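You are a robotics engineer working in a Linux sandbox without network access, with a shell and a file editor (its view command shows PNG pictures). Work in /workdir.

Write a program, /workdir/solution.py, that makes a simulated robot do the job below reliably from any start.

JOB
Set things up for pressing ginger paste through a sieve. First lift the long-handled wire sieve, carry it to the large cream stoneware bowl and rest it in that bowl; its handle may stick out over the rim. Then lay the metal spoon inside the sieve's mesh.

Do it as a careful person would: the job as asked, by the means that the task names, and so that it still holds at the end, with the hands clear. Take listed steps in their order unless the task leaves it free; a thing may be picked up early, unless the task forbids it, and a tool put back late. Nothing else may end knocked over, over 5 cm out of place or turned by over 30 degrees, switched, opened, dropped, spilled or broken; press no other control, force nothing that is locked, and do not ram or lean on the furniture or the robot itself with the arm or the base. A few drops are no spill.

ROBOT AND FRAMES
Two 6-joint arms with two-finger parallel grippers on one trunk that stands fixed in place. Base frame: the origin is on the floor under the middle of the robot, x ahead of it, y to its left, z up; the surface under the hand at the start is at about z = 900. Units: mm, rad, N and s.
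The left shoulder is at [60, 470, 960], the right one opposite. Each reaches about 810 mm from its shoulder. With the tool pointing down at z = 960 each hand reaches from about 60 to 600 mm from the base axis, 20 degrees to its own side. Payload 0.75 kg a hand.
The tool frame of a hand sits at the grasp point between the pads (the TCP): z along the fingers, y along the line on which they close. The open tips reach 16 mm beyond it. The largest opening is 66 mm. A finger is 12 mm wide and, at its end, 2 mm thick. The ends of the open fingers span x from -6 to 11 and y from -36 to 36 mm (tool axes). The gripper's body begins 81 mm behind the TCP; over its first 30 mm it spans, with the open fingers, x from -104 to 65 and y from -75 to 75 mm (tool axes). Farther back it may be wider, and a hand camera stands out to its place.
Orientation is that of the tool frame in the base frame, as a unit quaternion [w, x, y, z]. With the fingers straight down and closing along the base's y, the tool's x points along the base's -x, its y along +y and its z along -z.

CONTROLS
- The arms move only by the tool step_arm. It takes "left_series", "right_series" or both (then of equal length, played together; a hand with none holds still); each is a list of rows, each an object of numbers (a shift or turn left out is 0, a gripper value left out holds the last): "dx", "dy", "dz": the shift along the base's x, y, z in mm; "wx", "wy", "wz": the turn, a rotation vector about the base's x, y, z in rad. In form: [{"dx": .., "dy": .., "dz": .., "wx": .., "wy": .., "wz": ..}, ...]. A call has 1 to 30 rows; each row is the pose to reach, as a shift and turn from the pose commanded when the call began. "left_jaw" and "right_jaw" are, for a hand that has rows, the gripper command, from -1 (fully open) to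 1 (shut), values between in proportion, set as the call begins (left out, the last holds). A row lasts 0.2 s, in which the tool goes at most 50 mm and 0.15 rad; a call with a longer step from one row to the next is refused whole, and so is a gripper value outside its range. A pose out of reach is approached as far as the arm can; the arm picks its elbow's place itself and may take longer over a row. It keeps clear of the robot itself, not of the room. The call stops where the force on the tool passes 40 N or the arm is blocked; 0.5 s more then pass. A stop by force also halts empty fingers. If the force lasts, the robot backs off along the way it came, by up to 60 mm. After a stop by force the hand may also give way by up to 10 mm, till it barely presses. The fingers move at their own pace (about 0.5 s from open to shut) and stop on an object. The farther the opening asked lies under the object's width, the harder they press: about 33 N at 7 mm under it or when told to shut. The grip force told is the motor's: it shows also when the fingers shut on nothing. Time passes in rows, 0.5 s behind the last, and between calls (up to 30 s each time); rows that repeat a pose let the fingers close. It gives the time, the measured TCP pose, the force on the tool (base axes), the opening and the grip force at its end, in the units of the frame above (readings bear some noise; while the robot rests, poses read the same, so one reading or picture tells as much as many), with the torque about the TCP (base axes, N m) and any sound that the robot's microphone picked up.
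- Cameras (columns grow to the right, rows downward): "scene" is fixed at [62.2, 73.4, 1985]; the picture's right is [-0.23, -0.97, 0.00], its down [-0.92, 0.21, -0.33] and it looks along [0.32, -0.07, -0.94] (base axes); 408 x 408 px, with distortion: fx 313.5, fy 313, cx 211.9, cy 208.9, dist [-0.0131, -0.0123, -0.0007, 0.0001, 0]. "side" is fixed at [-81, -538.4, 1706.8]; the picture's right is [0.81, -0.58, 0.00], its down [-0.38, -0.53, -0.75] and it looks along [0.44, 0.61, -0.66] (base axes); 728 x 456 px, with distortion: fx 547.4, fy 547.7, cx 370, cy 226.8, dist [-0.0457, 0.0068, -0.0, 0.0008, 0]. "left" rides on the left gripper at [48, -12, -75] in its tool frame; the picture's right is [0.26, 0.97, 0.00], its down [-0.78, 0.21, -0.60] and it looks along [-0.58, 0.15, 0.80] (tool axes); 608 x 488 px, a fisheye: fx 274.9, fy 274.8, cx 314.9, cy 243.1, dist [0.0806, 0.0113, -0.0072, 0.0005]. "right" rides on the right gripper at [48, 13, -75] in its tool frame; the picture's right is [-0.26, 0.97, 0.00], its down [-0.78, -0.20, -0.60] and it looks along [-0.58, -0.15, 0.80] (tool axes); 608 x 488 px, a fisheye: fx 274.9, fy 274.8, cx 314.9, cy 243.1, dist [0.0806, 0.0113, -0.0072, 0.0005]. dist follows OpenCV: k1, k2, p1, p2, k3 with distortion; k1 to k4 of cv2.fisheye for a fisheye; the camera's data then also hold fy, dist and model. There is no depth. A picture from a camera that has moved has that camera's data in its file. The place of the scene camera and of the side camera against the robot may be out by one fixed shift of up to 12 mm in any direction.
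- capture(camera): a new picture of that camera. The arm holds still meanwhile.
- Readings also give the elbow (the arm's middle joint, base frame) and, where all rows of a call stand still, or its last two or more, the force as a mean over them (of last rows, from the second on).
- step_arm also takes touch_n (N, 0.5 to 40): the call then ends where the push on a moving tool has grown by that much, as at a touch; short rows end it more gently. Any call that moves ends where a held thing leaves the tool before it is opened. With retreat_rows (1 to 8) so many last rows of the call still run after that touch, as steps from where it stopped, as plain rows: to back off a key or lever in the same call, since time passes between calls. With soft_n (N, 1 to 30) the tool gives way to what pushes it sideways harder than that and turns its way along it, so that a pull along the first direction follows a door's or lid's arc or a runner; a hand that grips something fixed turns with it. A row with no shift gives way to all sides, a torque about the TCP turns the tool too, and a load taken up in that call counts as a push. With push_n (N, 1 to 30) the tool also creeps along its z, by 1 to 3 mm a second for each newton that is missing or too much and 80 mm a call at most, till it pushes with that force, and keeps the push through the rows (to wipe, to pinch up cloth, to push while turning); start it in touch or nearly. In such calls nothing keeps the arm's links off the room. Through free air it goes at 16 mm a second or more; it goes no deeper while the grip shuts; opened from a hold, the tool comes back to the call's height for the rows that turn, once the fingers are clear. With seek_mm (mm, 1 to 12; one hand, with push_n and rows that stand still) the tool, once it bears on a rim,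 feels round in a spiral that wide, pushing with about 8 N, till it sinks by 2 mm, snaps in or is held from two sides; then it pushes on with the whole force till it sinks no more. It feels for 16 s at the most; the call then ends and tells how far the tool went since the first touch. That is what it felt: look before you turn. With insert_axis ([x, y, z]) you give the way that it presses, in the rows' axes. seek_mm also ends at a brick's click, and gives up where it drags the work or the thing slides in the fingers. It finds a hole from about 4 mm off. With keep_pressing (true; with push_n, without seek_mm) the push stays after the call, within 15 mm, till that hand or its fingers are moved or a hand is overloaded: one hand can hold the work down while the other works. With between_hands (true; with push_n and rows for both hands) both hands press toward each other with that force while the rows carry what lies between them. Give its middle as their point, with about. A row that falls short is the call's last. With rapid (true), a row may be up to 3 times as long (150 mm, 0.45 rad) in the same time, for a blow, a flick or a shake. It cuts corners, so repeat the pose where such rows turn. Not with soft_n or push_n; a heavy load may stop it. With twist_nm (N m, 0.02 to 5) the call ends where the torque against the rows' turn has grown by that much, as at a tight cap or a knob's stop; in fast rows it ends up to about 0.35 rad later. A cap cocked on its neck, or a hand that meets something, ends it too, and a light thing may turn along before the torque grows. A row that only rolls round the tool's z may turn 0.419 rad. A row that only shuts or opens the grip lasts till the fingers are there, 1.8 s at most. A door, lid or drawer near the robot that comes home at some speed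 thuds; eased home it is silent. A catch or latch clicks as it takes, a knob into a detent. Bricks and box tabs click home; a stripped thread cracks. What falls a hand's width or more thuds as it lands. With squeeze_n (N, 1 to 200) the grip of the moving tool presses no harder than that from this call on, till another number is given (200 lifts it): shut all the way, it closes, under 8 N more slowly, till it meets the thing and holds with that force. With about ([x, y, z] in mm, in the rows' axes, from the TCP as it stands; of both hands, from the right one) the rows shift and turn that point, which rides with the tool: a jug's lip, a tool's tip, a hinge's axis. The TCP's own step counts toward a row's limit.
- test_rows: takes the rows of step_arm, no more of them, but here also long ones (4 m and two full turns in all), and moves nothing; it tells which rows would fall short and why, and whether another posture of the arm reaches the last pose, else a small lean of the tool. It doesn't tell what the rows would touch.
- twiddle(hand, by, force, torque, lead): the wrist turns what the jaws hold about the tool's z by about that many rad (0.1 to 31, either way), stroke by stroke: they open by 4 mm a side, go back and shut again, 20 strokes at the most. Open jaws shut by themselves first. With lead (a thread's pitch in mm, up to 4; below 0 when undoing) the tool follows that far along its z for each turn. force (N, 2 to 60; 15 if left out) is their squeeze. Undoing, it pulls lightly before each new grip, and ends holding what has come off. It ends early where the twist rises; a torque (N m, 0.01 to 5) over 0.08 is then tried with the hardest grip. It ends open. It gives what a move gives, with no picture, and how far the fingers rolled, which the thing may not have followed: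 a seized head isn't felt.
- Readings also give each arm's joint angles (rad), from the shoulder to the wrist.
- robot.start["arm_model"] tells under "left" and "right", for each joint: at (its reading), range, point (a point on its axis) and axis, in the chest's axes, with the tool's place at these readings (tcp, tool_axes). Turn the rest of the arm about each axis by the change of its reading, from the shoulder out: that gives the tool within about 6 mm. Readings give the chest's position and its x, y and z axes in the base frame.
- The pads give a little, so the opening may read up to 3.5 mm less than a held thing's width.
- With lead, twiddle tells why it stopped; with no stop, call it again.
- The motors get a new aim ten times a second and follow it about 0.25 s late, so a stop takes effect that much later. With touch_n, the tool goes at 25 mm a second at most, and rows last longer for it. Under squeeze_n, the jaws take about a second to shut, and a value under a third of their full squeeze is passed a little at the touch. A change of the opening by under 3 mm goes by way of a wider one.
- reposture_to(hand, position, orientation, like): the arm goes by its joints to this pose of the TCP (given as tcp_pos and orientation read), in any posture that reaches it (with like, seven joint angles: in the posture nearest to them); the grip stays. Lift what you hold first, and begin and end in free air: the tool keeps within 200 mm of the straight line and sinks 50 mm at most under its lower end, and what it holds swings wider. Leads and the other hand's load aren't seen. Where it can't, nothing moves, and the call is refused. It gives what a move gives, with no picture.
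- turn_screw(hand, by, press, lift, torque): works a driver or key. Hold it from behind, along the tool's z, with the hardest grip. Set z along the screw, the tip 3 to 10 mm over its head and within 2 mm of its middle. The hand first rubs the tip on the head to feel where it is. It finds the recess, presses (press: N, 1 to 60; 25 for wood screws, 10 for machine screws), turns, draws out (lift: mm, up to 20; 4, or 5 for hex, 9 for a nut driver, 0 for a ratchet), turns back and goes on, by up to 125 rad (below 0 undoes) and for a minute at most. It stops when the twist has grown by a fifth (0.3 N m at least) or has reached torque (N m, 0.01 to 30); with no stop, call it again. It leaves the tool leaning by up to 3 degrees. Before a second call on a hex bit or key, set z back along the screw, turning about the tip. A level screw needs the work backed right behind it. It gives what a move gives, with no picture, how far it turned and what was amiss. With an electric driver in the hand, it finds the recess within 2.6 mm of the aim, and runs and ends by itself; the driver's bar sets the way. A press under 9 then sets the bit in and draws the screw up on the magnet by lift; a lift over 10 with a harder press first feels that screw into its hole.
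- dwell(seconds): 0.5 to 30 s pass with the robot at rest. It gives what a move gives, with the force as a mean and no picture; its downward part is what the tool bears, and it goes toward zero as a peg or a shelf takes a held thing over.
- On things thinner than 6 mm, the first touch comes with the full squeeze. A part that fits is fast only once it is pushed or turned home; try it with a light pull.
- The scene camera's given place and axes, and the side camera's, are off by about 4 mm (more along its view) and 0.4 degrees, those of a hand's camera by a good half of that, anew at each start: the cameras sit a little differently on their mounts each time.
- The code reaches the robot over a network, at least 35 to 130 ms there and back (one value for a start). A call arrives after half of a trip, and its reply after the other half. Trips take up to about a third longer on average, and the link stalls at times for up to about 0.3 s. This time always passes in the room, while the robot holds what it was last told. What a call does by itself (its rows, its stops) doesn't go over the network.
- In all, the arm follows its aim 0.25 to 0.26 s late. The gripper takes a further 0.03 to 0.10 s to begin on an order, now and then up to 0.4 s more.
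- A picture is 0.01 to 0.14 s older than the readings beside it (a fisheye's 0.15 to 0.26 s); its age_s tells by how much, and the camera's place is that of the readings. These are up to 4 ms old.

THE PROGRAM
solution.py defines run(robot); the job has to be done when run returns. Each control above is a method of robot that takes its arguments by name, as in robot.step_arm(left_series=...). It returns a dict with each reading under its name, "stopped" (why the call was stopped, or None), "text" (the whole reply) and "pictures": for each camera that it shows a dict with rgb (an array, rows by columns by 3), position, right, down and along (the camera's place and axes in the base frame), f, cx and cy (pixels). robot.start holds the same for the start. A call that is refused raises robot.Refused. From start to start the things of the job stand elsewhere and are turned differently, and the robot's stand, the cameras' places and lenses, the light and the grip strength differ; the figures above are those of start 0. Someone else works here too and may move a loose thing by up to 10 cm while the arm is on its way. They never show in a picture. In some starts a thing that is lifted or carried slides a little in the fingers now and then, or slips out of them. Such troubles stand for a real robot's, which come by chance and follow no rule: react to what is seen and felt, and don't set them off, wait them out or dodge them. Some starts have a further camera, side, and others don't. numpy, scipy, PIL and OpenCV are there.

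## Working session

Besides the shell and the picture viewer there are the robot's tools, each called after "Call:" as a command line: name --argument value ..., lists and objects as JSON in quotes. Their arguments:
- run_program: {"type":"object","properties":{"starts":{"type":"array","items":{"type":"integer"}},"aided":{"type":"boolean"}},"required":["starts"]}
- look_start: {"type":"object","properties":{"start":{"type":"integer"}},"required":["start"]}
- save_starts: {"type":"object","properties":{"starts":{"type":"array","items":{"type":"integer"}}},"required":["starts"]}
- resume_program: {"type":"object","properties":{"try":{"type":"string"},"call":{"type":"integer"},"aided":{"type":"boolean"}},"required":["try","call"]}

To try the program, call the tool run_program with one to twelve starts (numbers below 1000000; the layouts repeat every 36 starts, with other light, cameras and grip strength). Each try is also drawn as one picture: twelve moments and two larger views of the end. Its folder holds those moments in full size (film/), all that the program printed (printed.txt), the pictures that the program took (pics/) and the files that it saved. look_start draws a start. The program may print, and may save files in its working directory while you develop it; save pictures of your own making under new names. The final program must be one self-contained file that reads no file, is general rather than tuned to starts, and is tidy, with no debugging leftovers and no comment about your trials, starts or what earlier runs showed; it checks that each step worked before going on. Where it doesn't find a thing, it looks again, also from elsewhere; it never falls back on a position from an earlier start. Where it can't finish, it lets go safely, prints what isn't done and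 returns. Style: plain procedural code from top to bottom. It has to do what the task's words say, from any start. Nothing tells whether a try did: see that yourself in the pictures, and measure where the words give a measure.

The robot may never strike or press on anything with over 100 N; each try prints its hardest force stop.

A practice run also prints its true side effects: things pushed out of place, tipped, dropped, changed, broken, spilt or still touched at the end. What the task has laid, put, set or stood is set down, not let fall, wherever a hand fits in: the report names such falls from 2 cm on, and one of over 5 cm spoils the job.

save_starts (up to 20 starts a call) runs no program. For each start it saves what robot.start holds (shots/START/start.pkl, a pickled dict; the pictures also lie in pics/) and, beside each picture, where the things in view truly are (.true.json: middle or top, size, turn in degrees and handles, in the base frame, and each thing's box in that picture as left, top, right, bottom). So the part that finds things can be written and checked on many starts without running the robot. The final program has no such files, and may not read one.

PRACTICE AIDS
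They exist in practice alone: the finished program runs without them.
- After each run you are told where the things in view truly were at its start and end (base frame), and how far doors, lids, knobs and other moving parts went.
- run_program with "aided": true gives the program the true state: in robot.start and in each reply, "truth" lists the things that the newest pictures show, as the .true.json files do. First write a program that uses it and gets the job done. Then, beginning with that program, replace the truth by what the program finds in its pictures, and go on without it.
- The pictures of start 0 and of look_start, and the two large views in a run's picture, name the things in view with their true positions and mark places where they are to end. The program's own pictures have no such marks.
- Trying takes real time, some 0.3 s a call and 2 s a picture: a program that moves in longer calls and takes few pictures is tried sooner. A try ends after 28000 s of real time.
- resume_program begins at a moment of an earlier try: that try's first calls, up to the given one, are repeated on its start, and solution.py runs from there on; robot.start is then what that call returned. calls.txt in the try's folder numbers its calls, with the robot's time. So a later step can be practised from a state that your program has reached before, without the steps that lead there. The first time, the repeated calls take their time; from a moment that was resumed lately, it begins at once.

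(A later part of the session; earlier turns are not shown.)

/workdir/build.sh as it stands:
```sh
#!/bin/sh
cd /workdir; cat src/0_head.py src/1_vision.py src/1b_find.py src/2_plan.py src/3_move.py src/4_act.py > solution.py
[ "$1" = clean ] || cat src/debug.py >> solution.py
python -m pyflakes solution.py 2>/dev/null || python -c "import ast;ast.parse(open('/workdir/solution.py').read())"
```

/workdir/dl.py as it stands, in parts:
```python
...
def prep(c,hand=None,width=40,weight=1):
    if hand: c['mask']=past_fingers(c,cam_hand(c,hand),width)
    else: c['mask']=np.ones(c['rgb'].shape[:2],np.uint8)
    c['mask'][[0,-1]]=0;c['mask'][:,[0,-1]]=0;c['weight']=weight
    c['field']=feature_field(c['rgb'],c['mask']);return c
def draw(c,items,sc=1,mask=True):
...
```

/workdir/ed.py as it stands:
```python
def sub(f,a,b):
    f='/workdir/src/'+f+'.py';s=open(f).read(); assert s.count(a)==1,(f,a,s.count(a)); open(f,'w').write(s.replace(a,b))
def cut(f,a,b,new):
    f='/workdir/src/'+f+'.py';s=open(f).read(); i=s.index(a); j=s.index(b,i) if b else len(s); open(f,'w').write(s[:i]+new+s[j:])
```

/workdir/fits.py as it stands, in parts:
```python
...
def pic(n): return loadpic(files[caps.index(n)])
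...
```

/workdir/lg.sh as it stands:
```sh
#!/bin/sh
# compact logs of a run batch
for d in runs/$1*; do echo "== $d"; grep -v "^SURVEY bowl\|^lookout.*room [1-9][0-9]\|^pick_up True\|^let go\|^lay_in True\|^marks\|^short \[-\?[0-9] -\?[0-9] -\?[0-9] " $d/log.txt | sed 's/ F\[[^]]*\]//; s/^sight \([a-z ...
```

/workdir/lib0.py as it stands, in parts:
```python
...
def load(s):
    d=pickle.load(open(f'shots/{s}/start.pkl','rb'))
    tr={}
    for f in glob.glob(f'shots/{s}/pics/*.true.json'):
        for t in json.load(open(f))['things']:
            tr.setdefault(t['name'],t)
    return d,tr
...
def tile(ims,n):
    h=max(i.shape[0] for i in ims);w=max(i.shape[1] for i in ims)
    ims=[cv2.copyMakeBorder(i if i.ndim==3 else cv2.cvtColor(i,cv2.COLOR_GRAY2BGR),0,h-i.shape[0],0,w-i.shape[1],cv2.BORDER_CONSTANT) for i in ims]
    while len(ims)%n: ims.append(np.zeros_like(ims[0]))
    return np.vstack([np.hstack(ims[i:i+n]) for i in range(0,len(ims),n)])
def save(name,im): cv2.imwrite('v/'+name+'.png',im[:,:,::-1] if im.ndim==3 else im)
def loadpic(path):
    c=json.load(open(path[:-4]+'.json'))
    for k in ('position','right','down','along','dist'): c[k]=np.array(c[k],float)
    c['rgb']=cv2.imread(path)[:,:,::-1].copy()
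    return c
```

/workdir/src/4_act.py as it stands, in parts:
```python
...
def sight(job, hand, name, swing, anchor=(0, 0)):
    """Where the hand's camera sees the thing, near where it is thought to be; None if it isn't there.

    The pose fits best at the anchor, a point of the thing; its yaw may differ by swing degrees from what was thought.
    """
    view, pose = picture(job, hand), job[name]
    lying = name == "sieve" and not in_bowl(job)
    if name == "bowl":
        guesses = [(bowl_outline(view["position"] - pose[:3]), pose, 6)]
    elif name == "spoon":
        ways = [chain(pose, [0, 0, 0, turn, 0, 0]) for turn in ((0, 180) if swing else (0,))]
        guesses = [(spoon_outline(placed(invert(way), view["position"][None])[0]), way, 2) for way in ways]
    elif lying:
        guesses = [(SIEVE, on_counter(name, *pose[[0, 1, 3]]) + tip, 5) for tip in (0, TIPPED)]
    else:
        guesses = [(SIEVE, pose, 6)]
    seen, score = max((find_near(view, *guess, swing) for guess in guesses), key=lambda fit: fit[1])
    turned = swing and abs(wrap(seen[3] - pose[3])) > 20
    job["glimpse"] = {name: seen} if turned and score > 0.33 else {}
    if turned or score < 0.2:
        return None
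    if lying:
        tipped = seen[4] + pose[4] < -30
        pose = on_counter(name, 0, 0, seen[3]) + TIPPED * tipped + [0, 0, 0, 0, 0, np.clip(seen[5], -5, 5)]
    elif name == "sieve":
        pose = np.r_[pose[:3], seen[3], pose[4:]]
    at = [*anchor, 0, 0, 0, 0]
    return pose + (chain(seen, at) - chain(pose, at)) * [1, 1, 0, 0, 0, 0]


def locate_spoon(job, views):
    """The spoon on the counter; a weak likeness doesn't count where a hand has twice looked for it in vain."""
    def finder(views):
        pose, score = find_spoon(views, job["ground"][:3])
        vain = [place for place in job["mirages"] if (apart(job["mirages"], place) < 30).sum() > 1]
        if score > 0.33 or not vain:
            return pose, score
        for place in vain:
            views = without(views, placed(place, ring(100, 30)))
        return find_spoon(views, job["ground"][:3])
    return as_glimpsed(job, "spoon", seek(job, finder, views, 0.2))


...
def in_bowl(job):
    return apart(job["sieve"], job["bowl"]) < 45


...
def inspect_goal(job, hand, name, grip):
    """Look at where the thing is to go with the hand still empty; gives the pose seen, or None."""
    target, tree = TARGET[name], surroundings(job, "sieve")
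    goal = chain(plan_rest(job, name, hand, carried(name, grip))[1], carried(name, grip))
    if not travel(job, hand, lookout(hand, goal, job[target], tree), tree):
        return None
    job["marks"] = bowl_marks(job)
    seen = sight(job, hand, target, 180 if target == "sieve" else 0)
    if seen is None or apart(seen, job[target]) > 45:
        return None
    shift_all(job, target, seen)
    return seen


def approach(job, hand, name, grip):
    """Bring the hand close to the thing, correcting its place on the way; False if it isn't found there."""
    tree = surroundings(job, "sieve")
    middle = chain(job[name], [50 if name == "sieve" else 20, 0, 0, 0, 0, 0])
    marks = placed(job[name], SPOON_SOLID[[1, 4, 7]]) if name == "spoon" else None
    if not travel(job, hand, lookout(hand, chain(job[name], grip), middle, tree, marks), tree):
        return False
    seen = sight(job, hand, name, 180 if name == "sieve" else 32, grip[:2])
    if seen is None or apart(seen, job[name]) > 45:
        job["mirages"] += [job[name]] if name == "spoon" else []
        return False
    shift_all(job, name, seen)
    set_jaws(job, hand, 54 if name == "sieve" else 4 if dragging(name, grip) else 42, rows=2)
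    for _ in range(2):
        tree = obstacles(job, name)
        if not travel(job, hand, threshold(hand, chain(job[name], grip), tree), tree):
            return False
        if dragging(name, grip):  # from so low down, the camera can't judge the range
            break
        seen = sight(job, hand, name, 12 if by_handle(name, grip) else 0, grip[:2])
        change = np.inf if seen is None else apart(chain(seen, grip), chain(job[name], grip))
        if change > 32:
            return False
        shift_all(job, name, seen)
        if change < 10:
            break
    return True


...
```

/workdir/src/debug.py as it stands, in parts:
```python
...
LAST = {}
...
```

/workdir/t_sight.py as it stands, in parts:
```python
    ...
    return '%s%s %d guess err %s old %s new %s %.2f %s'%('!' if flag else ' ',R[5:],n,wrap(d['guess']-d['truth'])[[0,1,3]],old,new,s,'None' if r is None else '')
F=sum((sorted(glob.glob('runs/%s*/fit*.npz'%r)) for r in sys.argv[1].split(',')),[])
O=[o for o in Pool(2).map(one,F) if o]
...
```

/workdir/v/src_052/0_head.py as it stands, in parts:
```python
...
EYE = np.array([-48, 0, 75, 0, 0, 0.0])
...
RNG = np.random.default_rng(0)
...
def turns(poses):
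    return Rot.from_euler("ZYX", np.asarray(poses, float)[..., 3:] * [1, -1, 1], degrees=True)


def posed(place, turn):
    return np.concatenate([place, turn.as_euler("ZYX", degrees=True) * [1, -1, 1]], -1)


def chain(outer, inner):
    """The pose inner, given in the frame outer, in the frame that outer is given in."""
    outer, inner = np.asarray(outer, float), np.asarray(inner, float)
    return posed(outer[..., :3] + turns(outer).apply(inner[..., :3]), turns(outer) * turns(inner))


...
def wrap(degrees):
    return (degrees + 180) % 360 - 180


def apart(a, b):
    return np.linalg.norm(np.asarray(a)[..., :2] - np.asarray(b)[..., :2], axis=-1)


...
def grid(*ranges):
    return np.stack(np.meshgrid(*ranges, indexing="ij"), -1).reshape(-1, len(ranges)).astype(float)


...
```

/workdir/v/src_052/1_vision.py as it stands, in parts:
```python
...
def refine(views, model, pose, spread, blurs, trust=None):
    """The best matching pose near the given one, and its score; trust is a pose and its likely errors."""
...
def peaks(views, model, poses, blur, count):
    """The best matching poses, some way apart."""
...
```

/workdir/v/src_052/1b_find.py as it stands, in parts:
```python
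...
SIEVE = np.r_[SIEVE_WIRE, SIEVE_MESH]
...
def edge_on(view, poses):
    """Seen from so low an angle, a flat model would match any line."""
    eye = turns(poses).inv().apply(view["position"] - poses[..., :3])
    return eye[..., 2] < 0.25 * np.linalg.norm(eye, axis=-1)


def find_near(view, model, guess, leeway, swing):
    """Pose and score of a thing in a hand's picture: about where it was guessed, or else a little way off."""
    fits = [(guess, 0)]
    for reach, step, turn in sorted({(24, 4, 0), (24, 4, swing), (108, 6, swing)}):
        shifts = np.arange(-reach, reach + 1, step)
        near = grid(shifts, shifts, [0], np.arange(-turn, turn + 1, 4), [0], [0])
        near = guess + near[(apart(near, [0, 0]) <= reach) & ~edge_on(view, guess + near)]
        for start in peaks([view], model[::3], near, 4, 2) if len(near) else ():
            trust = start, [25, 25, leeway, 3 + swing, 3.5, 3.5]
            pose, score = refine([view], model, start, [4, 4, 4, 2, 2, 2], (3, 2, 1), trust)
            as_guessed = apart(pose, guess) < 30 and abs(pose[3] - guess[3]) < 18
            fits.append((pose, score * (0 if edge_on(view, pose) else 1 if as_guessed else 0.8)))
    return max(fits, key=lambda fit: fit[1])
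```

View /workdir/v/a.png

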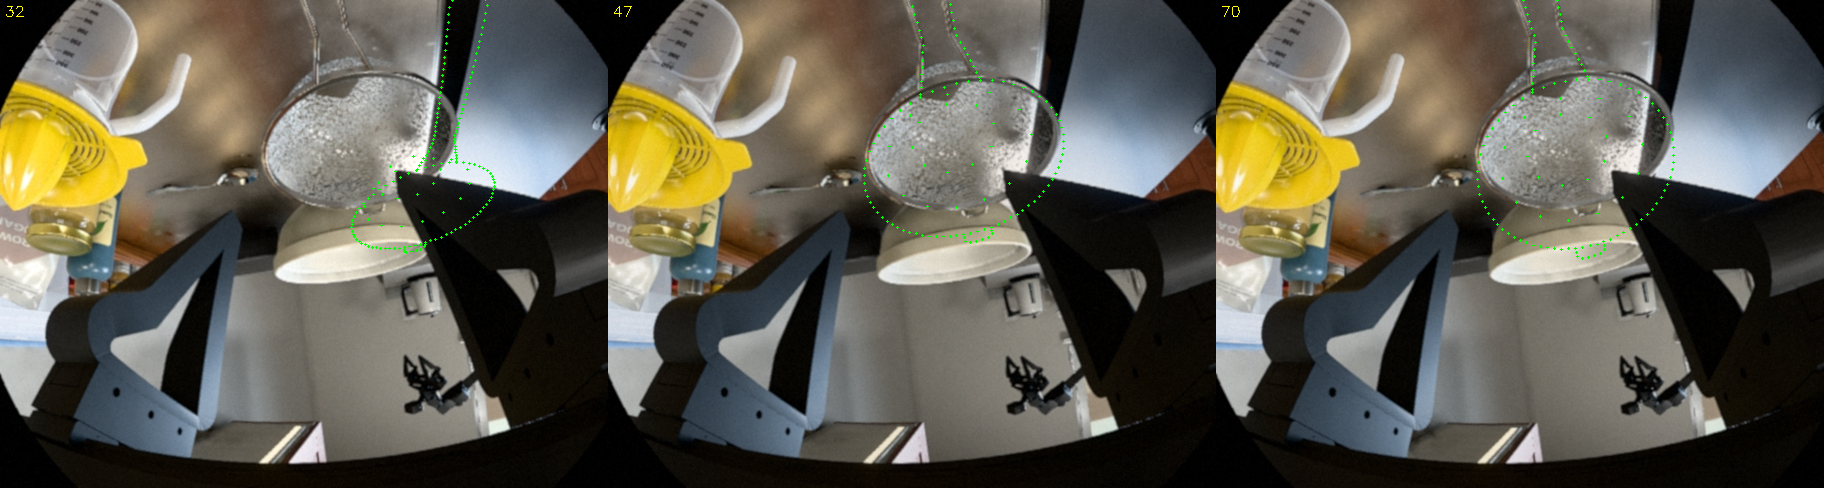

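```bash
cd /workdir; sed -n 1,12p runs/058_start2037/log.txt | cut -c1-220; python - <<'EOF'
import numpy as np
np.set_printoptions(precision=0,suppress=True)
for n in (18,32,47,70):
    d=np.load('runs/058_start2037/fit%d.npz'%n); print(n,'pose',d['pose'],'truth',d['truth'],'guess',d['guess'],'hand',d['hand'])
EOF
ls -d runs/*start2037; cat fits.py
```

```text
SURVEY bowl 1.64 [5 -8 0 0] | sieve_in_bowl 0.30 [75 -82 99 22] | sieve 0.43 [9 -10 -0 0] | rea 2.3[533 -392] | jar 0.6[648 -310] | bot 0.8[688 -247] | tub 1.2[430 -584] | pan 1.2[661 90]
SURVEY spoon 0.49 [6 -9 1 -0]
PLAN sieve cost 1.1 right [116 0 -7 180 22 0] via None
rest cost 0.3 [389 10 998 -175 28 0] hand [289 2 1039 5 16 -0]
lookout [339 -15 1130 25 30 0] room 38
sight bowl 0.57 [418 10 1027 0 4 -3] err [18 -10 2 0 4 -3] pic 15
marks bowl 0.74 [4 -10 0 0] | bowl 0.72 [4 -8 0 0]
lookout [371 -345 1077 90 30 -0] room 38
sight sieve 0.25 [276 -130 980 -92 -3 1] err [-74 87 0 -2 4 1] pic 18
SURVEY bowl 1.63 [5 -8 0 0] | sieve_in_bowl 0.25 [102 -117 108 22] | sieve 0.43 [9 -10 -0 0] | rea 2.3[533 -392] | jar 0.6[649 -312] | bot 0.8[687 -245] | tub 1.2[430 -584] | pan 1.3[661 93]
SURVEY spoon 0.49 [6 -9 2 -0]
PLAN sieve cost 2.7 right [116 0 -7 180 22 0] via None
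18 pose [ 276. -130.  980.  -92.   -3.    1.] truth [ 350. -217.  980.  -90.   -6.   -0.] guess [ 372. -229.  980.  -90.   -6.    0.] hand [ 371. -346. 1079.   90.   30.    0.]
32 pose [ 275. -129.  980.  -92.   -3.    1.] truth [ 350. -217.  980.  -90.   -6.   -0.] guess [ 371. -229.  980.  -90.   -6.    0.] hand [ 371. -347. 1078.   90.   30.    0.]
47 pose [ 339. -231.  980.  -88.   -8.    3.] truth [ 350. -217.  980.  -90.   -6.   -0.] guess [ 367. -233.  980.  -89.   -6.    0.] hand [ 369. -348. 1077.   91.   30.    1.]
70 pose [ 341. -223.  980.  -90.  -19.    1.] truth [ 350. -217.  980.  -90.   -6.   -0.] guess [ 371. -228.  980.  -90.   -6.    0.] hand [ 370. -344. 1077.   90.   30.    1.]
runs/058_start2037
from dl import *
run=glob.glob(f'runs/{sys.argv[1]}*')[0];ims=[]
caps=[int(l.split()[0]) for l in open(run+'/calls.txt') if 'capture' in l]
files=[f for f in sorted(glob.glob(run+'/pics/*.png')) if '/000_' not in f]
def pic(n): return loadpic(files[caps.index(n)])
if __name__=='__main__':
  for n in eval(sys.argv[2]):
    c=pic(n);items=[]
    if os.path.exists(f'{run}/fit{n}.npz'):
        z=np.load(f'{run}/fit{n}.npz');items=[(z['model'],z['pose'])]
    ims.append(label(draw(c,items,float(sys.argv[4]) if len(sys.argv)>4 else 1),str(n)))
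  save('a',tile(ims,int(sys.argv[3])))
```

```bash
cd /workdir; cat dl.py; cat > t_tmp.py <<'EOF'
import sys; sys.argv=['x','058_start2037']
from fits import *
exec(open('src/3_move.py').read()); exec(open('src/4_act.py').read())
np.set_printoptions(precision=1)
z=np.load(run+'/fit32.npz'); c=pic(32); view=prep(c,'right',66)
ims=[draw(c,[(SIEVE,z['truth'])],1)]
R=[]
for i in range(12):
    p,s=refine([view],SIEVE,z['truth']+np.r_[RNG.normal(0,8,3),RNG.normal(0,3,3)],[8,8,8,4,4,4],(5,3,2,1)); R.append((s,p)); print('%.2f'%s,p-z['truth'])
ims.append(draw(c,[(SIEVE,max(R,key=lambda r:r[0])[1])],1))
save('a',tile(ims,2))
EOF
OMP_NUM_THREADS=1 python t_tmp.py
```

```text
import sys,time,re,json,glob,os
exec(''.join(open(f'/workdir/src/{n}.py').read() for n in('0_head','1_vision','1b_find','2_plan')))
from lib0 import load,tile,save,loadpic
cv2.setNumThreads(1)
np.set_printoptions(suppress=True,precision=1,linewidth=190)
MOUNT={'right':([48,13,-75],[-0.26,0.97,0],[-0.58,-0.15,0.80]),'left':([48,-12,-75],[0.26,0.97,0],[-0.58,0.15,0.80])}
def cam_hand(c,hand):
    p,r,a=[np.array(v,float) for v in MOUNT[hand]]
    R=Rot.align_vectors([c['right'],c['along']],[r,a])[0]
    return posed(c['position']-R.apply(p),R*TOOL_DOWN)
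def prep(c,hand=None,width=40,weight=1):
    if hand: c['mask']=past_fingers(c,cam_hand(c,hand),width)
    else: c['mask']=np.ones(c['rgb'].shape[:2],np.uint8)
    c['mask'][[0,-1]]=0;c['mask'][:,[0,-1]]=0;c['weight']=weight
    c['field']=feature_field(c['rgb'],c['mask']);return c
def draw(c,items,sc=1,mask=True):
    im=c['rgb'].copy()
    if mask and 'mask' in c: im[(cv2.dilate(c['mask'],np.ones((3,3)))-c['mask'])>0]=(0,160,255)
    im=cv2.resize(im,None,fx=sc,fy=sc,interpolation=cv2.INTER_CUBIC if sc>1 else cv2.INTER_AREA).copy()
    for model,pose in items:
        if pose is None: continue
        u,v=project(c,placed(pose,model))
        for a,b,w in zip(u,v,model[:,6]+model[:,7] if model.shape[1]>6 else np.ones(len(u))): cv2.circle(im,(int((a+.5)*sc),int((b+.5)*sc)),1,(0,255,0) if w>0 else (255,0,0),-1)
    return im
def label(im,t):
    cv2.putText(im,t,(4,16),0,0.5,(0,0,0),3);cv2.putText(im,t,(4,16),0,0.5,(255,255,0),1);return imTraceback (most recent call last):
  File "/workdir/t_tmp.py", line 5, in <module>
    z=np.load(run+'/fit32.npz'); c=pic(32); view=prep(c,'right',66)
              ~~~^~~~~~~~~~~~~
TypeError: unsupported operand type(s) for +: 'function' and 'str'
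```

View /workdir/v/a.png

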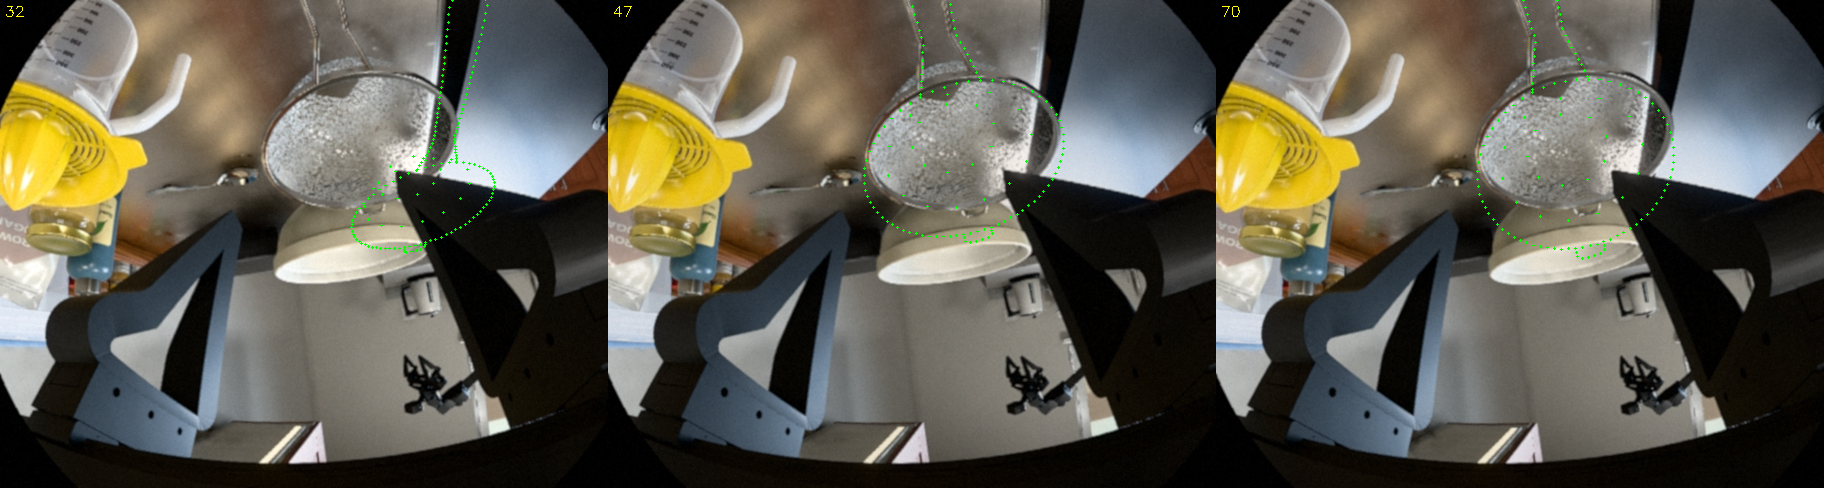

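```bash
cd /workdir; sed -i "s/^exec(open('src\/3_move.py').read()); exec(open('src\/4_act.py').read())//" t_tmp.py; OMP_NUM_THREADS=1 python t_tmp.py
```

```text
0.36 [-13.7  -7.9 -24.3   3.1   4.8  -4.5]
0.36 [-13.4  -7.3 -24.8   2.9   4.3  -1.9]
0.36 [-13.6  -7.5 -24.7   3.1   4.5  -2.4]
0.35 [-13.7  -7.4 -24.9   3.1   4.6  -2.8]
0.36 [-13.7  -7.8 -24.5   3.1   4.8  -4.2]
0.36 [-13.6  -7.7 -24.3   3.1   4.7  -1.4]
0.36 [-13.8  -7.9 -24.3   3.1   4.8  -4.7]
0.36 [-13.7  -7.9 -24.4   3.1   4.8  -4.8]
0.36 [-13.4  -7.5 -24.4   3.    4.4  -2.1]
0.36 [-13.3  -7.5 -24.5   2.9   4.4  -1.5]
0.36 [-13.6  -7.8 -24.4   3.1   4.7  -4.7]
0.36 [-13.6  -7.7 -24.7   3.1   4.8  -4.3]
```

View /workdir/v/a.png

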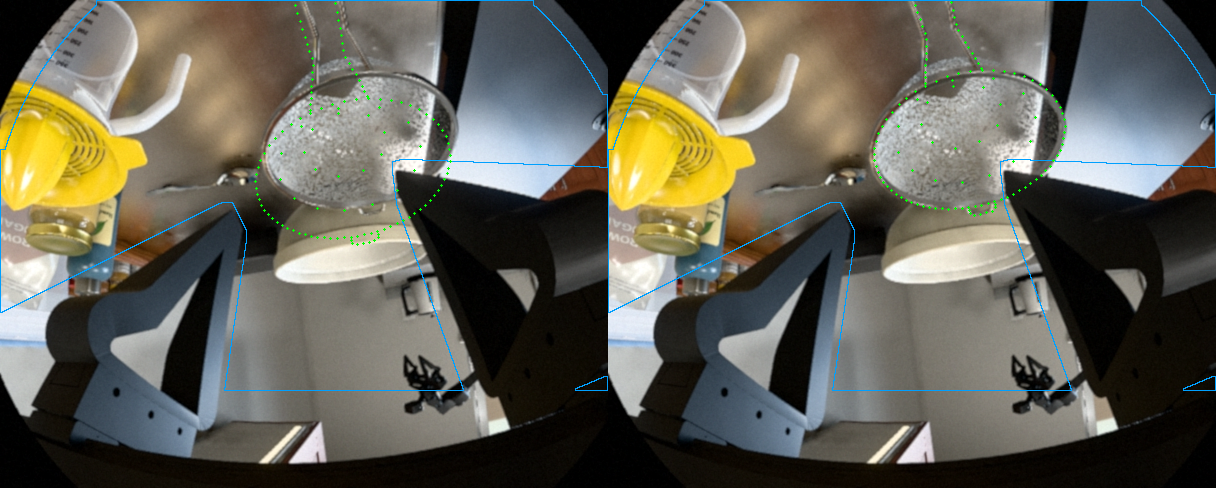

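```bash
cd /workdir; cat > e_tmp.py <<'EOF'
from ed import *
cut('1b_find','def find_near(',None,'''def nodded(view, poses, degrees):
    """Where the poses seem to be if the camera looks up or down by that much more than its readings tell."""
    turn = Rot.from_rotvec(np.multiply(view["right"], degrees), degrees=True)
    return posed(view["position"] + turn.apply(poses[:, :3] - view["position"]), turn * turns(poses))


def find_near(view, model, guess, leeway, swing):
    """Pose and score of a thing in a hand's picture: about where it was guessed, or else a little way off."""
    fits = [(guess, 0)]
    for reach, step, turn in sorted({(24, 4, 0), (24, 4, swing), (108, 6, min(swing, 32))}):
        shifts = np.arange(-reach, reach + 1, step)
        near = grid(shifts, shifts, [0], np.arange(-turn, turn + 1, 4), [0], [0])
        near = guess + near[(apart(near, [0, 0]) <= reach) & ~edge_on(view, guess + near)]
        if model is SIEVE and len(near):
            near = np.vstack([nodded(view, near, degrees) for degrees in (-4, 0, 4)])
        for start in peaks([view], model[::3], near, 4, 2) if len(near) else ():
            trust = start, [25, 25, leeway, 3 + swing, 3.5, 3.5]
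            pose, score = refine([view], model, start, [4, 4, 4, 2, 2, 2], (3, 2, 1), trust)
            as_guessed = apart(pose, guess) < 35 and abs(wrap(pose[3] - guess[3])) < 18
            fits.append((pose, score * (0 if edge_on(view, pose) else 1 if as_guessed else 0.8)))
    return max(fits, key=lambda fit: fit[1])
''')
EOF
python e_tmp.py
cat > t_sight2.py <<'EOF'
from dl import *
exec(open('src/3_move.py').read()); exec(open('src/4_act.py').read())
from multiprocessing import Pool
import time
np.set_printoptions(precision=0)
_fn=find_near; LAST=[]
def find_near(*a):
    r=_fn(*a); LAST.append(r); return r
def one(f):
    global picture
    d=np.load(f); n=int(os.path.basename(f)[3:-4]); name=str(d['name']); cam=str(d['cam']); R=os.path.dirname(f)
    if name!='sieve' or np.isnan(d['truth']).any(): return
    first=d['width']>60
    if first!=(sys.argv[3]=='first'): return
    caps=[int(l.split()[0]) for l in open(R+'/calls.txt') if 'capture' in l]; eye=chain(d['hand'],EYE)[:3]
    files=[p for p in sorted(glob.glob(R+'/pics/*.png')) if '/000_' not in p]
    c=loadpic(files[caps.index(n)]) if n in caps else None
    if c is None or np.linalg.norm(c['position']-eye)>30: return
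    view=prep(c,cam,float(d['width'])); picture=lambda job,h:view
    out=[]
    for off in eval(sys.argv[2]):
        job={name:d['guess']+[0,0,0,off,0,0],'bowl':d['bowl']}; del LAST[:]
        t=time.process_time(); r=sight(job,cam,name,180 if first else 12); t=time.process_time()-t; p,s=max(LAST,key=lambda t:t[1])
        new=wrap(p-d['truth']); old=wrap(d['pose']-d['truth'])
        at=[116,0,0,0,0,0]; eo=(chain(d['pose'],at)-chain(d['truth'],at))[:2]; en=(chain(p,at)-chain(d['truth'],at))[:2]
        flag=apart(new,[0,0])>25 or abs(new[3])>8 or (r is None and not job['glimpse']) or (not first and apart(eo,en)>6)
        out.append(('%s%s %d %s off %d guess %s old %s new %s %.2f %s %.1fs'%('!' if flag else ' ',R[5:],n,'inb' if in_bowl(job) else 'lie',off,wrap(d['guess']-d['truth'])[[0,1,3]],old,new,s,'None' if r is None else '',t),s,np.hypot(*eo),np.hypot(*en),in_bowl(job)))
    return out
F=sum((sorted(glob.glob('runs/%s*/fit*.npz'%r)) for r in sys.argv[1].split(',')),[])
O=sum([o for o in Pool(2).map(one,F,1) if o],[])
print(len(O),'fits'); print('\n'.join(o[0] for o in O[:2])); print('\n'.join(o[0].replace('. ',' ').replace('   ',' ').replace('  ',' ') for o in O if o[0][0]=='!'))
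A=np.array([o[1:] for o in O])
for k in (0,1):
    if (A[:,3]==k).any(): print(k,'score/old err/new err', np.round(np.percentile(A[A[:,3]==k,:3],[0,5,50,95,100],axis=0).T,2).tolist())
EOF
time OMP_NUM_THREADS=1 python t_sight2.py 058,057,051 "[0]" first
```

```text
80 fits
 058_start2016 156 inb off 0 guess [  7. -14.  -1.] old [  5. -11.  -4.  -2.  -1.  -3.] new [  5. -11.  -3.  -1.  -0.  -3.] 0.30  1.6s
 058_start2016 17 lie off 0 guess [-15.   8.  -0.] old [ 0. -3.  0.  3. -0. -0.] new [ 1. -1. -8.  3. -1. -1.] 0.37  2.9s
!051_start2044 48 lie off 0 guess [-1 4 0.] old [-6 -8 0 8 -3 1.] new [-6 -7 4 8 -3 1.] 0.63 2.7s
0 score/old err/new err [[0.34, 0.35, 0.45, 0.63, 0.66], [1.29, 2.14, 7.18, 68.06, 117.52], [0.9, 2.52, 7.94, 14.82, 16.21]]
1 score/old err/new err [[0.29, 0.29, 0.35, 0.5, 0.51], [0.8, 1.24, 7.07, 14.75, 22.26], [1.29, 1.79, 7.39, 12.87, 24.18]]
real	1m49.249s
user	3m34.755s
sys	0m0.844s
```

```bash
cd /workdir; time OMP_NUM_THREADS=1 python t_sight2.py 058,057 "[35,-120]" first; time OMP_NUM_THREADS=1 python t_sight2.py 058,057,051 "[0]" close
```

```text
96 fits
!058_start2016 156 inb off 35 guess [  7. -14.  -1.] old [  5. -11.  -4.  -2.  -1.  -3.] new [ 2. -8. -4. 29. -1. -7.] 0.27  1.7s
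!058_start2016 156 inb off -120 guess [  7. -14.  -1.] old [  5. -11.  -4.  -2.  -1.  -3.] new [  5. -11.  -3.  -1.  -0.  -3.] 0.24 None 1.7s
!058_start2016 156 inb off 35 guess [ 7 -14 -1.] old [ 5 -11 -4 -2 -1 -3.] new [ 2 -8 -4 29 -1 -7.] 0.27 1.7s
!058_start2016 156 inb off -120 guess [ 7 -14 -1.] old [ 5 -11 -4 -2 -1 -3.] new [ 5 -11 -3 -1 -0 -3.] 0.24 None 1.7s
!058_start2016 17 lie off 35 guess [-15 8 -0.] old [ 0 -3 0 3 -0 -0.] new [ 1 -1 -8 3 -1 -1.] 0.29 None 3.2s
!058_start2016 17 lie off -120 guess [-15 8 -0.] old [ 0 -3 0 3 -0 -0.] new [ 0 -3 -13 -110 -1 0.] 0.32 3.1s
!058_start2016 84 lie off -120 guess [-21 8 -1.] old [ 2 0 0 2 -1 2.] new [ -2 -3 -6 -107 2 -8.] 0.33 3.0s
!058_start2033 16 lie off 35 guess [ 7 8 -0.] old [ 4 -1 0 -2 2 1.] new [ 7 0 -15 24 5 2.] 0.33 3.2s
!058_start2033 16 lie off -120 guess [ 7 8 -0.] old [ 4 -1 0 -2 2 1.] new [ 6 -1 -13 -120 3 -2.] 0.33 2.8s
!058_start2037 109 lie off 35 guess [12 -8 -1.] old [-4 -8 -1 2 6 -5.] new [ -1 -12 -17 43 2 0.] 0.33 3.1s
!058_start2037 109 lie off -120 guess [12 -8 -1.] old [-4 -8 -1 2 6 -5.] new [ -5 -10 -17 1 9 -6.] 0.30 None 3.0s
!058_start2037 148 lie off 35 guess [ 14 -13 -1.] old [ 0 -14 0 1 5 -2.] new [ 1 -14 -19 43 6 -2.] 0.33 3.0s
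!058_start2037 148 lie off -120 guess [ 14 -13 -1.] old [ 0 -14 0 1 5 -2.] new [ 0 -15 -18 -112 4 1.] 0.32 2.7s
!058_start2037 18 lie off 35 guess [ 22 -12 -0.] old [-74 87 0 -2 4 1.] new [-12 -11 -22 34 6 -4.] 0.28 2.9s
!058_start2037 18 lie off -120 guess [ 22 -12 -0.] old [-74 87 0 -2 4 1.] new [ 42 82 1 -148 -5 3.] 0.34 None 2.6s
!058_start2037 32 lie off 35 guess [ 21 -12 -0.] old [-75 88 0 -2 3 1.] new [-13 -10 -22 30 4 -5.] 0.30 2.8s
!058_start2037 32 lie off -120 guess [ 21 -12 -0.] old [-75 88 0 -2 3 1.] new [ -11 -13 -19 -126 5 4.] 0.29 2.7s
!058_start2037 47 lie off 35 guess [ 17 -16 1.] old [-11 -14 0 2 -2 3.] new [-13 -9 -22 29 4 -4.] 0.30 2.9s
!058_start2037 47 lie off -120 guess [ 17 -16 1.] old [-11 -14 0 2 -2 3.] new [ -12 -13 -19 -122 6 3.] 0.30 2.7s
!058_start2037 70 lie off 35 guess [ 21 -11 -0.] old [ -9 -6 0 -0 -12 1.] new [-13 -8 -24 29 5 -4.] 0.30 2.9s
!058_start2037 70 lie off -120 guess [ 21 -11 -0.] old [ -9 -6 0 -0 -12 1.] new [ -11 -13 -19 -132 5 3.] 0.29 2.7s
!058_start2045 16 lie off -120 guess [-4 -3 1.] old [ 5 2 0 -2 -1 -2.] new [ 21 124 25 -144 -1 -1.] 0.37 None 2.4s
!057_start2017 18 lie off 35 guess [-2 -8 -0.] old [ 0 4 0 -2 -1 -3.] new [ 0 7 -8 -1 -4 -1.] 0.33 None 3.1s
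!057_start2017 18 lie off -120 guess [-2 -8 -0.] old [ 0 4 0 -2 -1 -3.] new [ 41 122 23 -151 2 -3.] 0.36 None 2.8s
!057_start2021 71 inb off 35 guess [-3 -1 -1.] old [-1 -9 -3 -1 1 -3.] new [-1 -9 -3 -1 1 -3.] 0.30 None 1.8s
!057_start2021 71 inb off -120 guess [-3 -1 -1.] old [-1 -9 -3 -1 1 -3.] new [-1 -9 -3 -1 1 -3.] 0.30 None 1.5s
!057_start2022 79 inb off 35 guess [ 2 7 -1.] old [-8 -8 -8 -2 4 3.] new [-8 -7 -8 -2 4 4.] 0.32 None 1.7s
!057_start2022 79 inb off -120 guess [ 2 7 -1.] old [-8 -8 -8 -2 4 3.] new [-8 -7 -8 -2 4 4.] 0.32 None 1.6s
!057_start2042 113 inb off 35 guess [-3 -2 -0.] old [ 4 6 2 -1 -2 2.] new [ 1 7 -1 1 -0 -1.] 0.27 None 1.8s
!057_start2042 113 inb off -120 guess [-3 -2 -0.] old [ 4 6 2 -1 -2 2.] new [ 4 6 2 -1 -2 2.] 0.27 None 1.6s
!057_start2042 68 inb off 35 guess [-5 -5 -1.] old [ 2 6 -1 -1 -2 2.] new [ 2 6 -1 -1 -2 2.] 0.29 None 1.8s
!057_start2042 68 inb off -120 guess [-5 -5 -1.] old [ 2 6 -1 -1 -2 2.] new [ 2 6 -1 -1 -2 2.] 0.29 None 1.6s
!057_start3054 16 lie off 35 guess [-9 5 0.] old [-0 4 0 2 -3 -1.] new [-1 3 2 2 -3 -1.] 0.32 None 3.1s
!057_start3054 16 lie off -120 guess [-9 5 0.] old [-0 4 0 2 -3 -1.] new [-1 3 2 2 -3 -1.] 0.32 None 2.6s
!057_start3055 84 inb off 35 guess [ -5 -14 -0.] old [ 5 -7 -16 -2 1 -0.] new [ 5 -7 -16 -2 1 -0.] 0.28 None 1.5s
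!057_start3055 84 inb off -120 guess [ -5 -14 -0.] old [ 5 -7 -16 -2 1 -0.] new [ 5 -7 -16 -2 1 -0.] 0.28 None 1.3s
0 score/old err/new err [[0.28, 0.3, 0.41, 0.58, 0.6], [1.34, 1.94, 6.57, 88.15, 117.52], [1.11, 2.55, 11.35, 201.63, 338.34]]
1 score/old err/new err [[0.24, 0.27, 0.32, 0.41, 0.41], [1.28, 1.49, 7.49, 21.84, 22.26], [1.3, 1.52, 7.37, 24.21, 61.64]]
52 fits
 058_start2016 21 lie off 0 guess [ 0. -3.  3.] old [-3.  0.  0.  2.  1.  1.] new [ -3.   5. -11.   2.  -0.   2.] 0.42  2.1s
 058_start2016 49 lie off 0 guess [  3. -13.   4.] old [ 1.  2.  0.  4. -2.  0.] new [ 1.  1.  4.  5. -1.  1.] 0.40  2.0s
!058_start2016 88 lie off 0 guess [2 0 2.] old [-2 0 0 2 0 1.] new [ 1 7 -9 2 -1 1.] 0.38 2.1s
!058_start2033 21 lie off 0 guess [ 4 -1 -2.] old [ 2 4 0 -1 2 1.] new [ 5 10 -22 -1 3 4.] 0.43 2.1s
!058_start2037 82 lie off 0 guess [-22 4 7.] old [-17 -4 0 5 -3 -4.] new [-17 6 -24 4 4 -3.] 0.35 2.0s
!058_start2045 132 lie off 0 guess [ 3 -2 -38.] old [ 24 10 -10 0 -2 1.] new [ 5 -2 -1 -3 1 0.] 0.33 None 1.8s
!058_start2045 192 lie off 0 guess [ 5 -0 -25.] old [ 9 1 -3 -2 -0 -0.] new [11 8 -8 -0 -1 2.] 0.37 None 1.9s
!057_start2021 23 lie off 0 guess [-7 -3 0.] old [-3 7 0 0 -2 -1.] new [-1 17 -6 0 -4 -1.] 0.44 2.0s
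!051_start2030 25 lie off 0 guess [-4 -6 0.] old [-4 9 0 2 -1 -1.] new [ -3 15 -11 2 -2 -0.] 0.49 2.1s
!051_start2031 25 lie off 0 guess [25 50 -2.] old [ 46 154 0 16 5 -0.] new [-3 -3 -7 -0 2 -0.] 0.29 2.4s
!051_start2038 120 lie off 0 guess [18 -5 2.] old [ 24 -13 -4 -0 9 2.] new [ 27 -12 -25 0 16 3.] 0.32 1.7s
!051_start2038 51 lie off 0 guess [1 3 1.] old [102 -17 7 12 -20 -6.] new [ 3 1 -2 4 -3 2.] 0.35 1.8s
!051_start2038 70 lie off 0 guess [ 1 1 -0.] old [100 4 3 20 -14 -4.] new [-3 -2 -2 -0 -2 1.] 0.42 1.4s
!051_start2044 19 lie off 0 guess [-73 23 -1.] old [ 13 151 0 2 12 -4.] new [ -5 21 -13 -7 -0 2.] 0.21 2.2s
!051_start2044 35 lie off 0 guess [-4 -8 8.] old [119 6 1 53 -17 1.] new [ 2 2 -1 1 0 -1.] 0.28 1.7s
!051_start2044 53 lie off 0 guess [-6 -8 8.] old [105 3 3 45 -18 -2.] new [ 2 0 -3 17 1 0.] 0.29 1.7s
!051_start2044 69 lie off 0 guess [ 1 -6 4.] old [105 -1 4 50 -18 1.] new [19 15 -1 -1 5 -4.] 0.28 1.8s
0 score/old err/new err [[0.21, 0.28, 0.4, 0.47, 0.53], [0.12, 1.41, 9.3, 180.46, 211.86], [0.21, 1.51, 9.41, 19.86, 36.65]]
real	2m7.813s
user	4m9.915s
sys	0m0.906s

real	0m55.498s
user	1m47.426s
sys	0m0.262s
```

```bash
cd /workdir; cat > e_tmp.py <<'EOF'
from ed import *
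cut('1b_find','def find_near(',None,'''def find_near(view, model, guess, leeway, swing, nods=(0,)):
    """Pose and score of a thing in a hand's picture: about where it was guessed, or else a little way off."""
    fits = [(guess, 0)]
    for reach, step, turn in sorted({(24, 4, 0), (24, 4, swing), (108, 6, swing if swing < 90 else 12)}):
        shifts = np.arange(-reach, reach + 1, step)
        near = grid(shifts, shifts, [0], np.arange(-turn, turn + 1, 4), [0], [0])
        near = guess + near[(apart(near, [0, 0]) <= reach) & ~edge_on(view, guess + near)]
        if not len(near):
            continue
        for start in peaks([view], model[::3], np.vstack([nodded(view, near, nod) for nod in nods]), 4, 2):
            trust = start, [25, 25, leeway, 3 + swing, 3.5, 3.5]
            pose, score = refine([view], model, start, [4, 4, 4, 2, 2, 2], (3, 2, 1), trust)
            doubt = 0.8 if apart(pose, guess) > 35 else 0.92 if abs(wrap(pose[3] - guess[3])) > 18 else 1
            fits.append((pose, 0 if edge_on(view, pose) else score * doubt))
    return max(fits, key=lambda fit: fit[1])
''')
sub('4_act','''    seen, score = max((find_near(view, *guess, swing) for guess in guesses), key=lambda fit: fit[1])
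''','''    nods = (-4, 0, 4) if swing == 180 else (0,)
    seen, score = max((find_near(view, *guess, swing, nods) for guess in guesses), key=lambda fit: fit[1])
''')
sub('4_act','''if turned and score > 0.33 else {}''','''if turned and score > (0.33 if name == "spoon" else 0.25) else {}''')
EOF
python e_tmp.py; time OMP_NUM_THREADS=1 python t_sight2.py 058,057,051 "[0,35,-120]" first
```

```text
240 fits
 058_start2016 156 inb off 0 guess [  7. -14.  -1.] old [  5. -11.  -4.  -2.  -1.  -3.] new [  5. -11.  -3.  -1.  -0.  -3.] 0.30  1.4s
 058_start2016 156 inb off 35 guess [  7. -14.  -1.] old [  5. -11.  -4.  -2.  -1.  -3.] new [  5. -11.  -3.  -1.  -0.  -3.] 0.27 None 1.4s
!058_start2037 18 lie off 35 guess [ 22 -12 -0.] old [-74 87 0 -2 4 1.] new [-11 -11 -21 81 3 -3.] 0.31 None 2.3s
!058_start2037 18 lie off -120 guess [ 22 -12 -0.] old [-74 87 0 -2 4 1.] new [-11 -13 -21 88 3 -3.] 0.31 None 2.2s
!058_start2037 32 lie off 35 guess [ 21 -12 -0.] old [-75 88 0 -2 3 1.] new [-13 -13 -21 87 1 -4.] 0.33 None 2.4s
!058_start2037 32 lie off -120 guess [ 21 -12 -0.] old [-75 88 0 -2 3 1.] new [-12 -11 -21 84 1 -3.] 0.33 None 1.9s
!058_start2037 47 lie off 35 guess [ 17 -16 1.] old [-11 -14 0 2 -2 3.] new [-12 -13 -19 88 2 -3.] 0.32 None 2.2s
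!058_start2037 47 lie off -120 guess [ 17 -16 1.] old [-11 -14 0 2 -2 3.] new [-12 -13 -19 88 2 -3.] 0.32 None 1.9s
!058_start2037 70 lie off 35 guess [ 21 -11 -0.] old [ -9 -6 0 -0 -12 1.] new [-13 -11 -22 85 0 -2.] 0.33 None 1.9s
!058_start2037 70 lie off -120 guess [ 21 -11 -0.] old [ -9 -6 0 -0 -12 1.] new [-13 -11 -22 85 0 -3.] 0.33 None 1.7s
!051_start2019 97 inb off 35 guess [ 1 -9 -1.] old [-1 7 -6 -1 3 -4.] new [ 0 7 -6 22 2 -11.] 0.27 1.1s
!051_start2031 202 inb off 35 guess [5 3 0.] old [-12 -3 1 -2 4 -3.] new [-11 -2 2 18 3 -9.] 0.27 1.0s
!051_start2038 34 lie off 35 guess [-6 4 -0.] old [ 5 -6 -12 -21 3 1.] new [ 6 -5 -13 -27 3 1.] 0.42 None 2.6s
!051_start2038 34 lie off -120 guess [-6 4 -0.] old [ 5 -6 -12 -21 3 1.] new [ 6 -5 -13 -27 3 1.] 0.42 None 2.2s
!051_start2040 36 lie off -120 guess [ 2 -3 0.] old [ 3 -3 0 -1 -2 0.] new [12 -5 -5 21 -3 -0.] 0.37 None 2.4s
!051_start2044 15 lie off 35 guess [-1 4 0.] old [-4 -6 0 -1 1 -2.] new [ -11 6 1 -161 5 -0.] 0.43 None 2.4s
!051_start2044 15 lie off -120 guess [-1 4 0.] old [-4 -6 0 -1 1 -2.] new [ -11 6 1 -161 5 -0.] 0.43 None 2.4s
!051_start2044 30 lie off 0 guess [-1 4 0.] old [-4 -8 0 8 -4 1.] new [-4 -8 4 9 -4 1.] 0.63 2.4s
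!051_start2044 48 lie off 0 guess [-1 4 0.] old [-6 -8 0 8 -3 1.] new [-6 -7 4 8 -3 1.] 0.63 2.5s
!051_start2044 81 lie off 35 guess [ 2 5 -1.] old [-7 -6 0 1 0 -4.] new [-5 -6 0 75 3 -0.] 0.38 None 2.9s
!051_start2051 13 lie off 35 guess [ 8 0 -1.] old [ 3 -9 0 0 3 0.] new [ 5 -7 -10 82 3 1.] 0.42 None 3.0s
!051_start2051 13 lie off -120 guess [ 8 0 -1.] old [ 3 -9 0 0 3 0.] new [ 4 -10 -6 -118 6 -1.] 0.42 2.7s
0 score/old err/new err [[0.28, 0.33, 0.44, 0.58, 0.66], [1.29, 2.14, 7.18, 68.06, 117.52], [0.89, 2.44, 7.98, 138.63, 236.31]]
1 score/old err/new err [[0.27, 0.27, 0.34, 0.48, 0.51], [0.8, 1.19, 7.07, 15.59, 22.26], [0.62, 1.16, 7.34, 24.16, 36.8]]
real	4m10.830s
user	8m12.995s
sys	0m1.133s
```

```bash
cd /workdir; cat > e_tmp.py <<'EOF'
from ed import *
sub('4_act','''nods = (-4, 0, 4) if swing == 180 else (0,)''','''nods = (-4, 0, 4) if name == "sieve" and swing > 12 else (0,)''')
sub('4_act','''sight(job, hand, target, 180 if target == "sieve" else 0)''','''sight(job, hand, target, first_swing(job, target))''')
sub('4_act','''sight(job, hand, name, 180 if name == "sieve" else 32, grip[:2])''','''sight(job, hand, name, first_swing(job, name), grip[:2])''')
sub('4_act','''def locate_spoon(job, views):''','''def first_swing(job, name):
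    """The swing for a first look; after setbacks, the room's cameras may have taken an edge for the sieve's handle."""
    return {"bowl": 0, "spoon": 32, "sieve": 180 if sum(job["setbacks"].values()) % 3 else 16}[name]


def locate_spoon(job, views):''')
EOF
python e_tmp.py; sed -i 's/180 if first else 12/16 if first else 12/' t_sight2.py; time OMP_NUM_THREADS=1 python t_sight2.py 058,057,051,050,049 "[0]" first;  time OMP_NUM_THREADS=1 python t_sight.py 058,057,051,050 spoon | sed 's/\. / /g; s/  */ /g'
```

```text
80 fits
 058_start2016 156 inb off 0 guess [  7. -14.  -1.] old [  5. -11.  -4.  -2.  -1.  -3.] new [  5. -11.  -3.  -1.  -0.  -3.] 0.30  1.4s
 058_start2016 17 lie off 0 guess [-15.   8.  -0.] old [ 0. -3.  0.  3. -0. -0.] new [ 1. -1. -8.  3. -1. -1.] 0.37  2.6s
!051_start2044 48 lie off 0 guess [-1 4 0.] old [-6 -8 0 8 -3 1.] new [-6 -7 4 8 -3 1.] 0.63 1.9s
0 score/old err/new err [[0.34, 0.35, 0.46, 0.63, 0.66], [1.29, 2.14, 7.18, 68.06, 117.52], [0.91, 2.41, 7.34, 14.98, 15.59]]
1 score/old err/new err [[0.29, 0.29, 0.35, 0.5, 0.51], [0.8, 1.24, 7.07, 14.75, 22.26], [1.36, 1.82, 7.41, 12.83, 24.18]]
59 fits

real	1m31.974s
user	2m54.545s
sys	0m0.516s

real	0m40.846s
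user	1m19.870s
sys	0m0.207s
```

```bash
cd /workdir; cat t_in.py; python t_in.py 2>&1 | tail -30; ./lg.sh 058_start2025; ./build.sh; grep -n "^DROP" solution.py
```

```text
from dl import *
np.set_printoptions(precision=0)
rows=[]
for f in sorted(glob.glob('runs/0[3-9]*/log.txt')):
    m=re.search(r'END sieve \[(.*?)\] spoon \[(.*?)\]',open(f).read())
    if not m or 'nan' in m.group(0): continue
    s,p=[np.array(g.split(),float) for g in m.groups()]
    if s[2]<990 or apart(s,p)>120: continue
    q=chain(invert(s),np.r_[p[:2],p[2]+9,p[3:5],0]); rows.append((f[5:-8],q))
for n,s,y,p,py in [(3044,(322,35),-153,(401,102,963),-146),(3045,(322,4),-175,(374,-34,979),59),(3047,(282,37),-160,(396,47,965),145),(3049,(300,54),-146,(342,66,984),50),(3050,(350,45),-147,(415,39,982),94),(3051,(324,37),-152,(368,47,982),63),(3054,(274,37),-157,(324,142,981),-111),(3055,(325,18),-140,(421,103,973),-126),(3058,(275,51),-155,(357,120,970),-119),(3056,(305,83),-134,(317,115,985),30)]:
    c=np.r_[s[0]-58*np.cos(np.radians(y)),s[1]-58*np.sin(np.radians(y)),997,y,17,0]; rows.append((n,chain(invert(c),np.r_[p,py,0,0])))
for n,q in sorted(rows,key=lambda r:abs(wrap(r[1][3]-180))): print(n,'side %.0f r %.0f z %.0f'%(wrap(q[3]-180),np.hypot(*q[:2]),q[2]))
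3056 side -17 r 26 z -19
3049 side 17 r 18 z -17
051_start2018 side -18 r 37 z -22
057_start2022 side 21 r 32 z -23
045_start1027 side -21 r 32 z -22
057_start2042 side 34 r 40 z -19
3051 side 36 r 15 z -19
037_start110 side -44 r 36 z -23
037_start122 side -52 r 44 z -19
3045 side 55 r 43 z -20
3050 side 62 r 40 z -16
057_start3054 side -62 r 44 z -20
043_start1018 side -94 r 39 z -20
058_start2033 side -103 r 40 z -18
039_start136 side 111 r 52 z -22
057_start3055 side -111 r 51 z -19
058_start2037 side -113 r 47 z -13
048_start1017 side -115 r 50 z -22
057_start2021 side -119 r 55 z -19
3047 side 124 r 67 z -15
3054 side -133 r 84 z -7
057_start2017 side 133 r 54 z -19
058_start2025 side -136 r 78 z 9
3058 side -143 r 58 z -13
046_start1034 side -153 r 41 z -21
034_start122 side -162 r 46 z -21
3055 side -165 r 74 z -2
041_start1018 side 172 r 24 z -16
3044 side -173 r 56 z -20
046_start1028 side -176 r 43 z -19
== runs/058_start2025
SURVEY spoon 0.36 [32 0 -0 -0]
PLAN sieve cost 0.9 right [116 0 -7 180 22 0] via None
rest cost 0.4 [397 13 998 -170 28 0] hand [298 -4 1039 10 15 -0]
  see bowl 0.55 err [-7 4 7 -0 -2 3] pic 14
  see sieve 0.42 err [2 6 0 -1 -3 -0] pic 17
  see sieve 0.44 err [8 12 0 -2 -3 1] pic 21
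light t43 r [354 -318 958 89 28 -1] w21.1 g10
light t52 r [354 -323 965 89 28 -2] w22.4 g10
sq200 in hand [106 0 -5 179 46 -2] sieve [993 -89 18 -1] t56 r [354 -323 1021 89 28 -2] w21.9 g32
rest cost 0.4 [377 23 998 -175 25 0] hand [278 14 1039 5 22 -0]
DROPPED 0.6 t66 r [322 -116 1172 27 26 6] w0.0 g23 [391 16 996 -146 16 5]
lay_in False t66 r [322 -116 1172 27 26 6] w0.0 g23
SURVEY spoon 0.50 [10 2 0 -0]
PLAN spoon cost 3.7 right [10 0 16 190 16 0] via None
rest cost 2.9 [398 22 979 -79 -6 0] hand [400 10 994 101 22 0]
  see sieve 0.50 err [-3 5 6 -4 -3 -6] pic 53
  see spoon 0.54 err [5 6 -1 -2 -1 -1] pic 56
  see spoon 0.51 err [2 5 -1 -2 -2 -2] pic 60
touch True t113 r [581 -158 920 10 17 0] w41.3 g0 dz 4
shut t117 r [580 -154 919 10 17 1] w4.3 g33
rest cost 2.4 [382 31 979 -83 -6 0] hand [383 20 994 97 22 0]
follow False 0.58 | 0.61 held [-28 5 2 118 30 -113] pic 73
touch True t133 r [383 20 1032 97 24 -1] w1.4 g34 dz 39
short [6 -6 -12 1 -2 -1] of [382 86 1180 -78 28 6]
in mesh 0.29 sieve 0.30 pic 89
short [4 6 -12 -1 -1 1] of [370 -71 1180 77 28 -6]
in mesh 0.45 sieve 0.46 pic 94
END sieve [389 17 996 -145 17 7] spoon [423 86 971 -109 -49 47] bowl [400 20]
1218:DROP = None
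```

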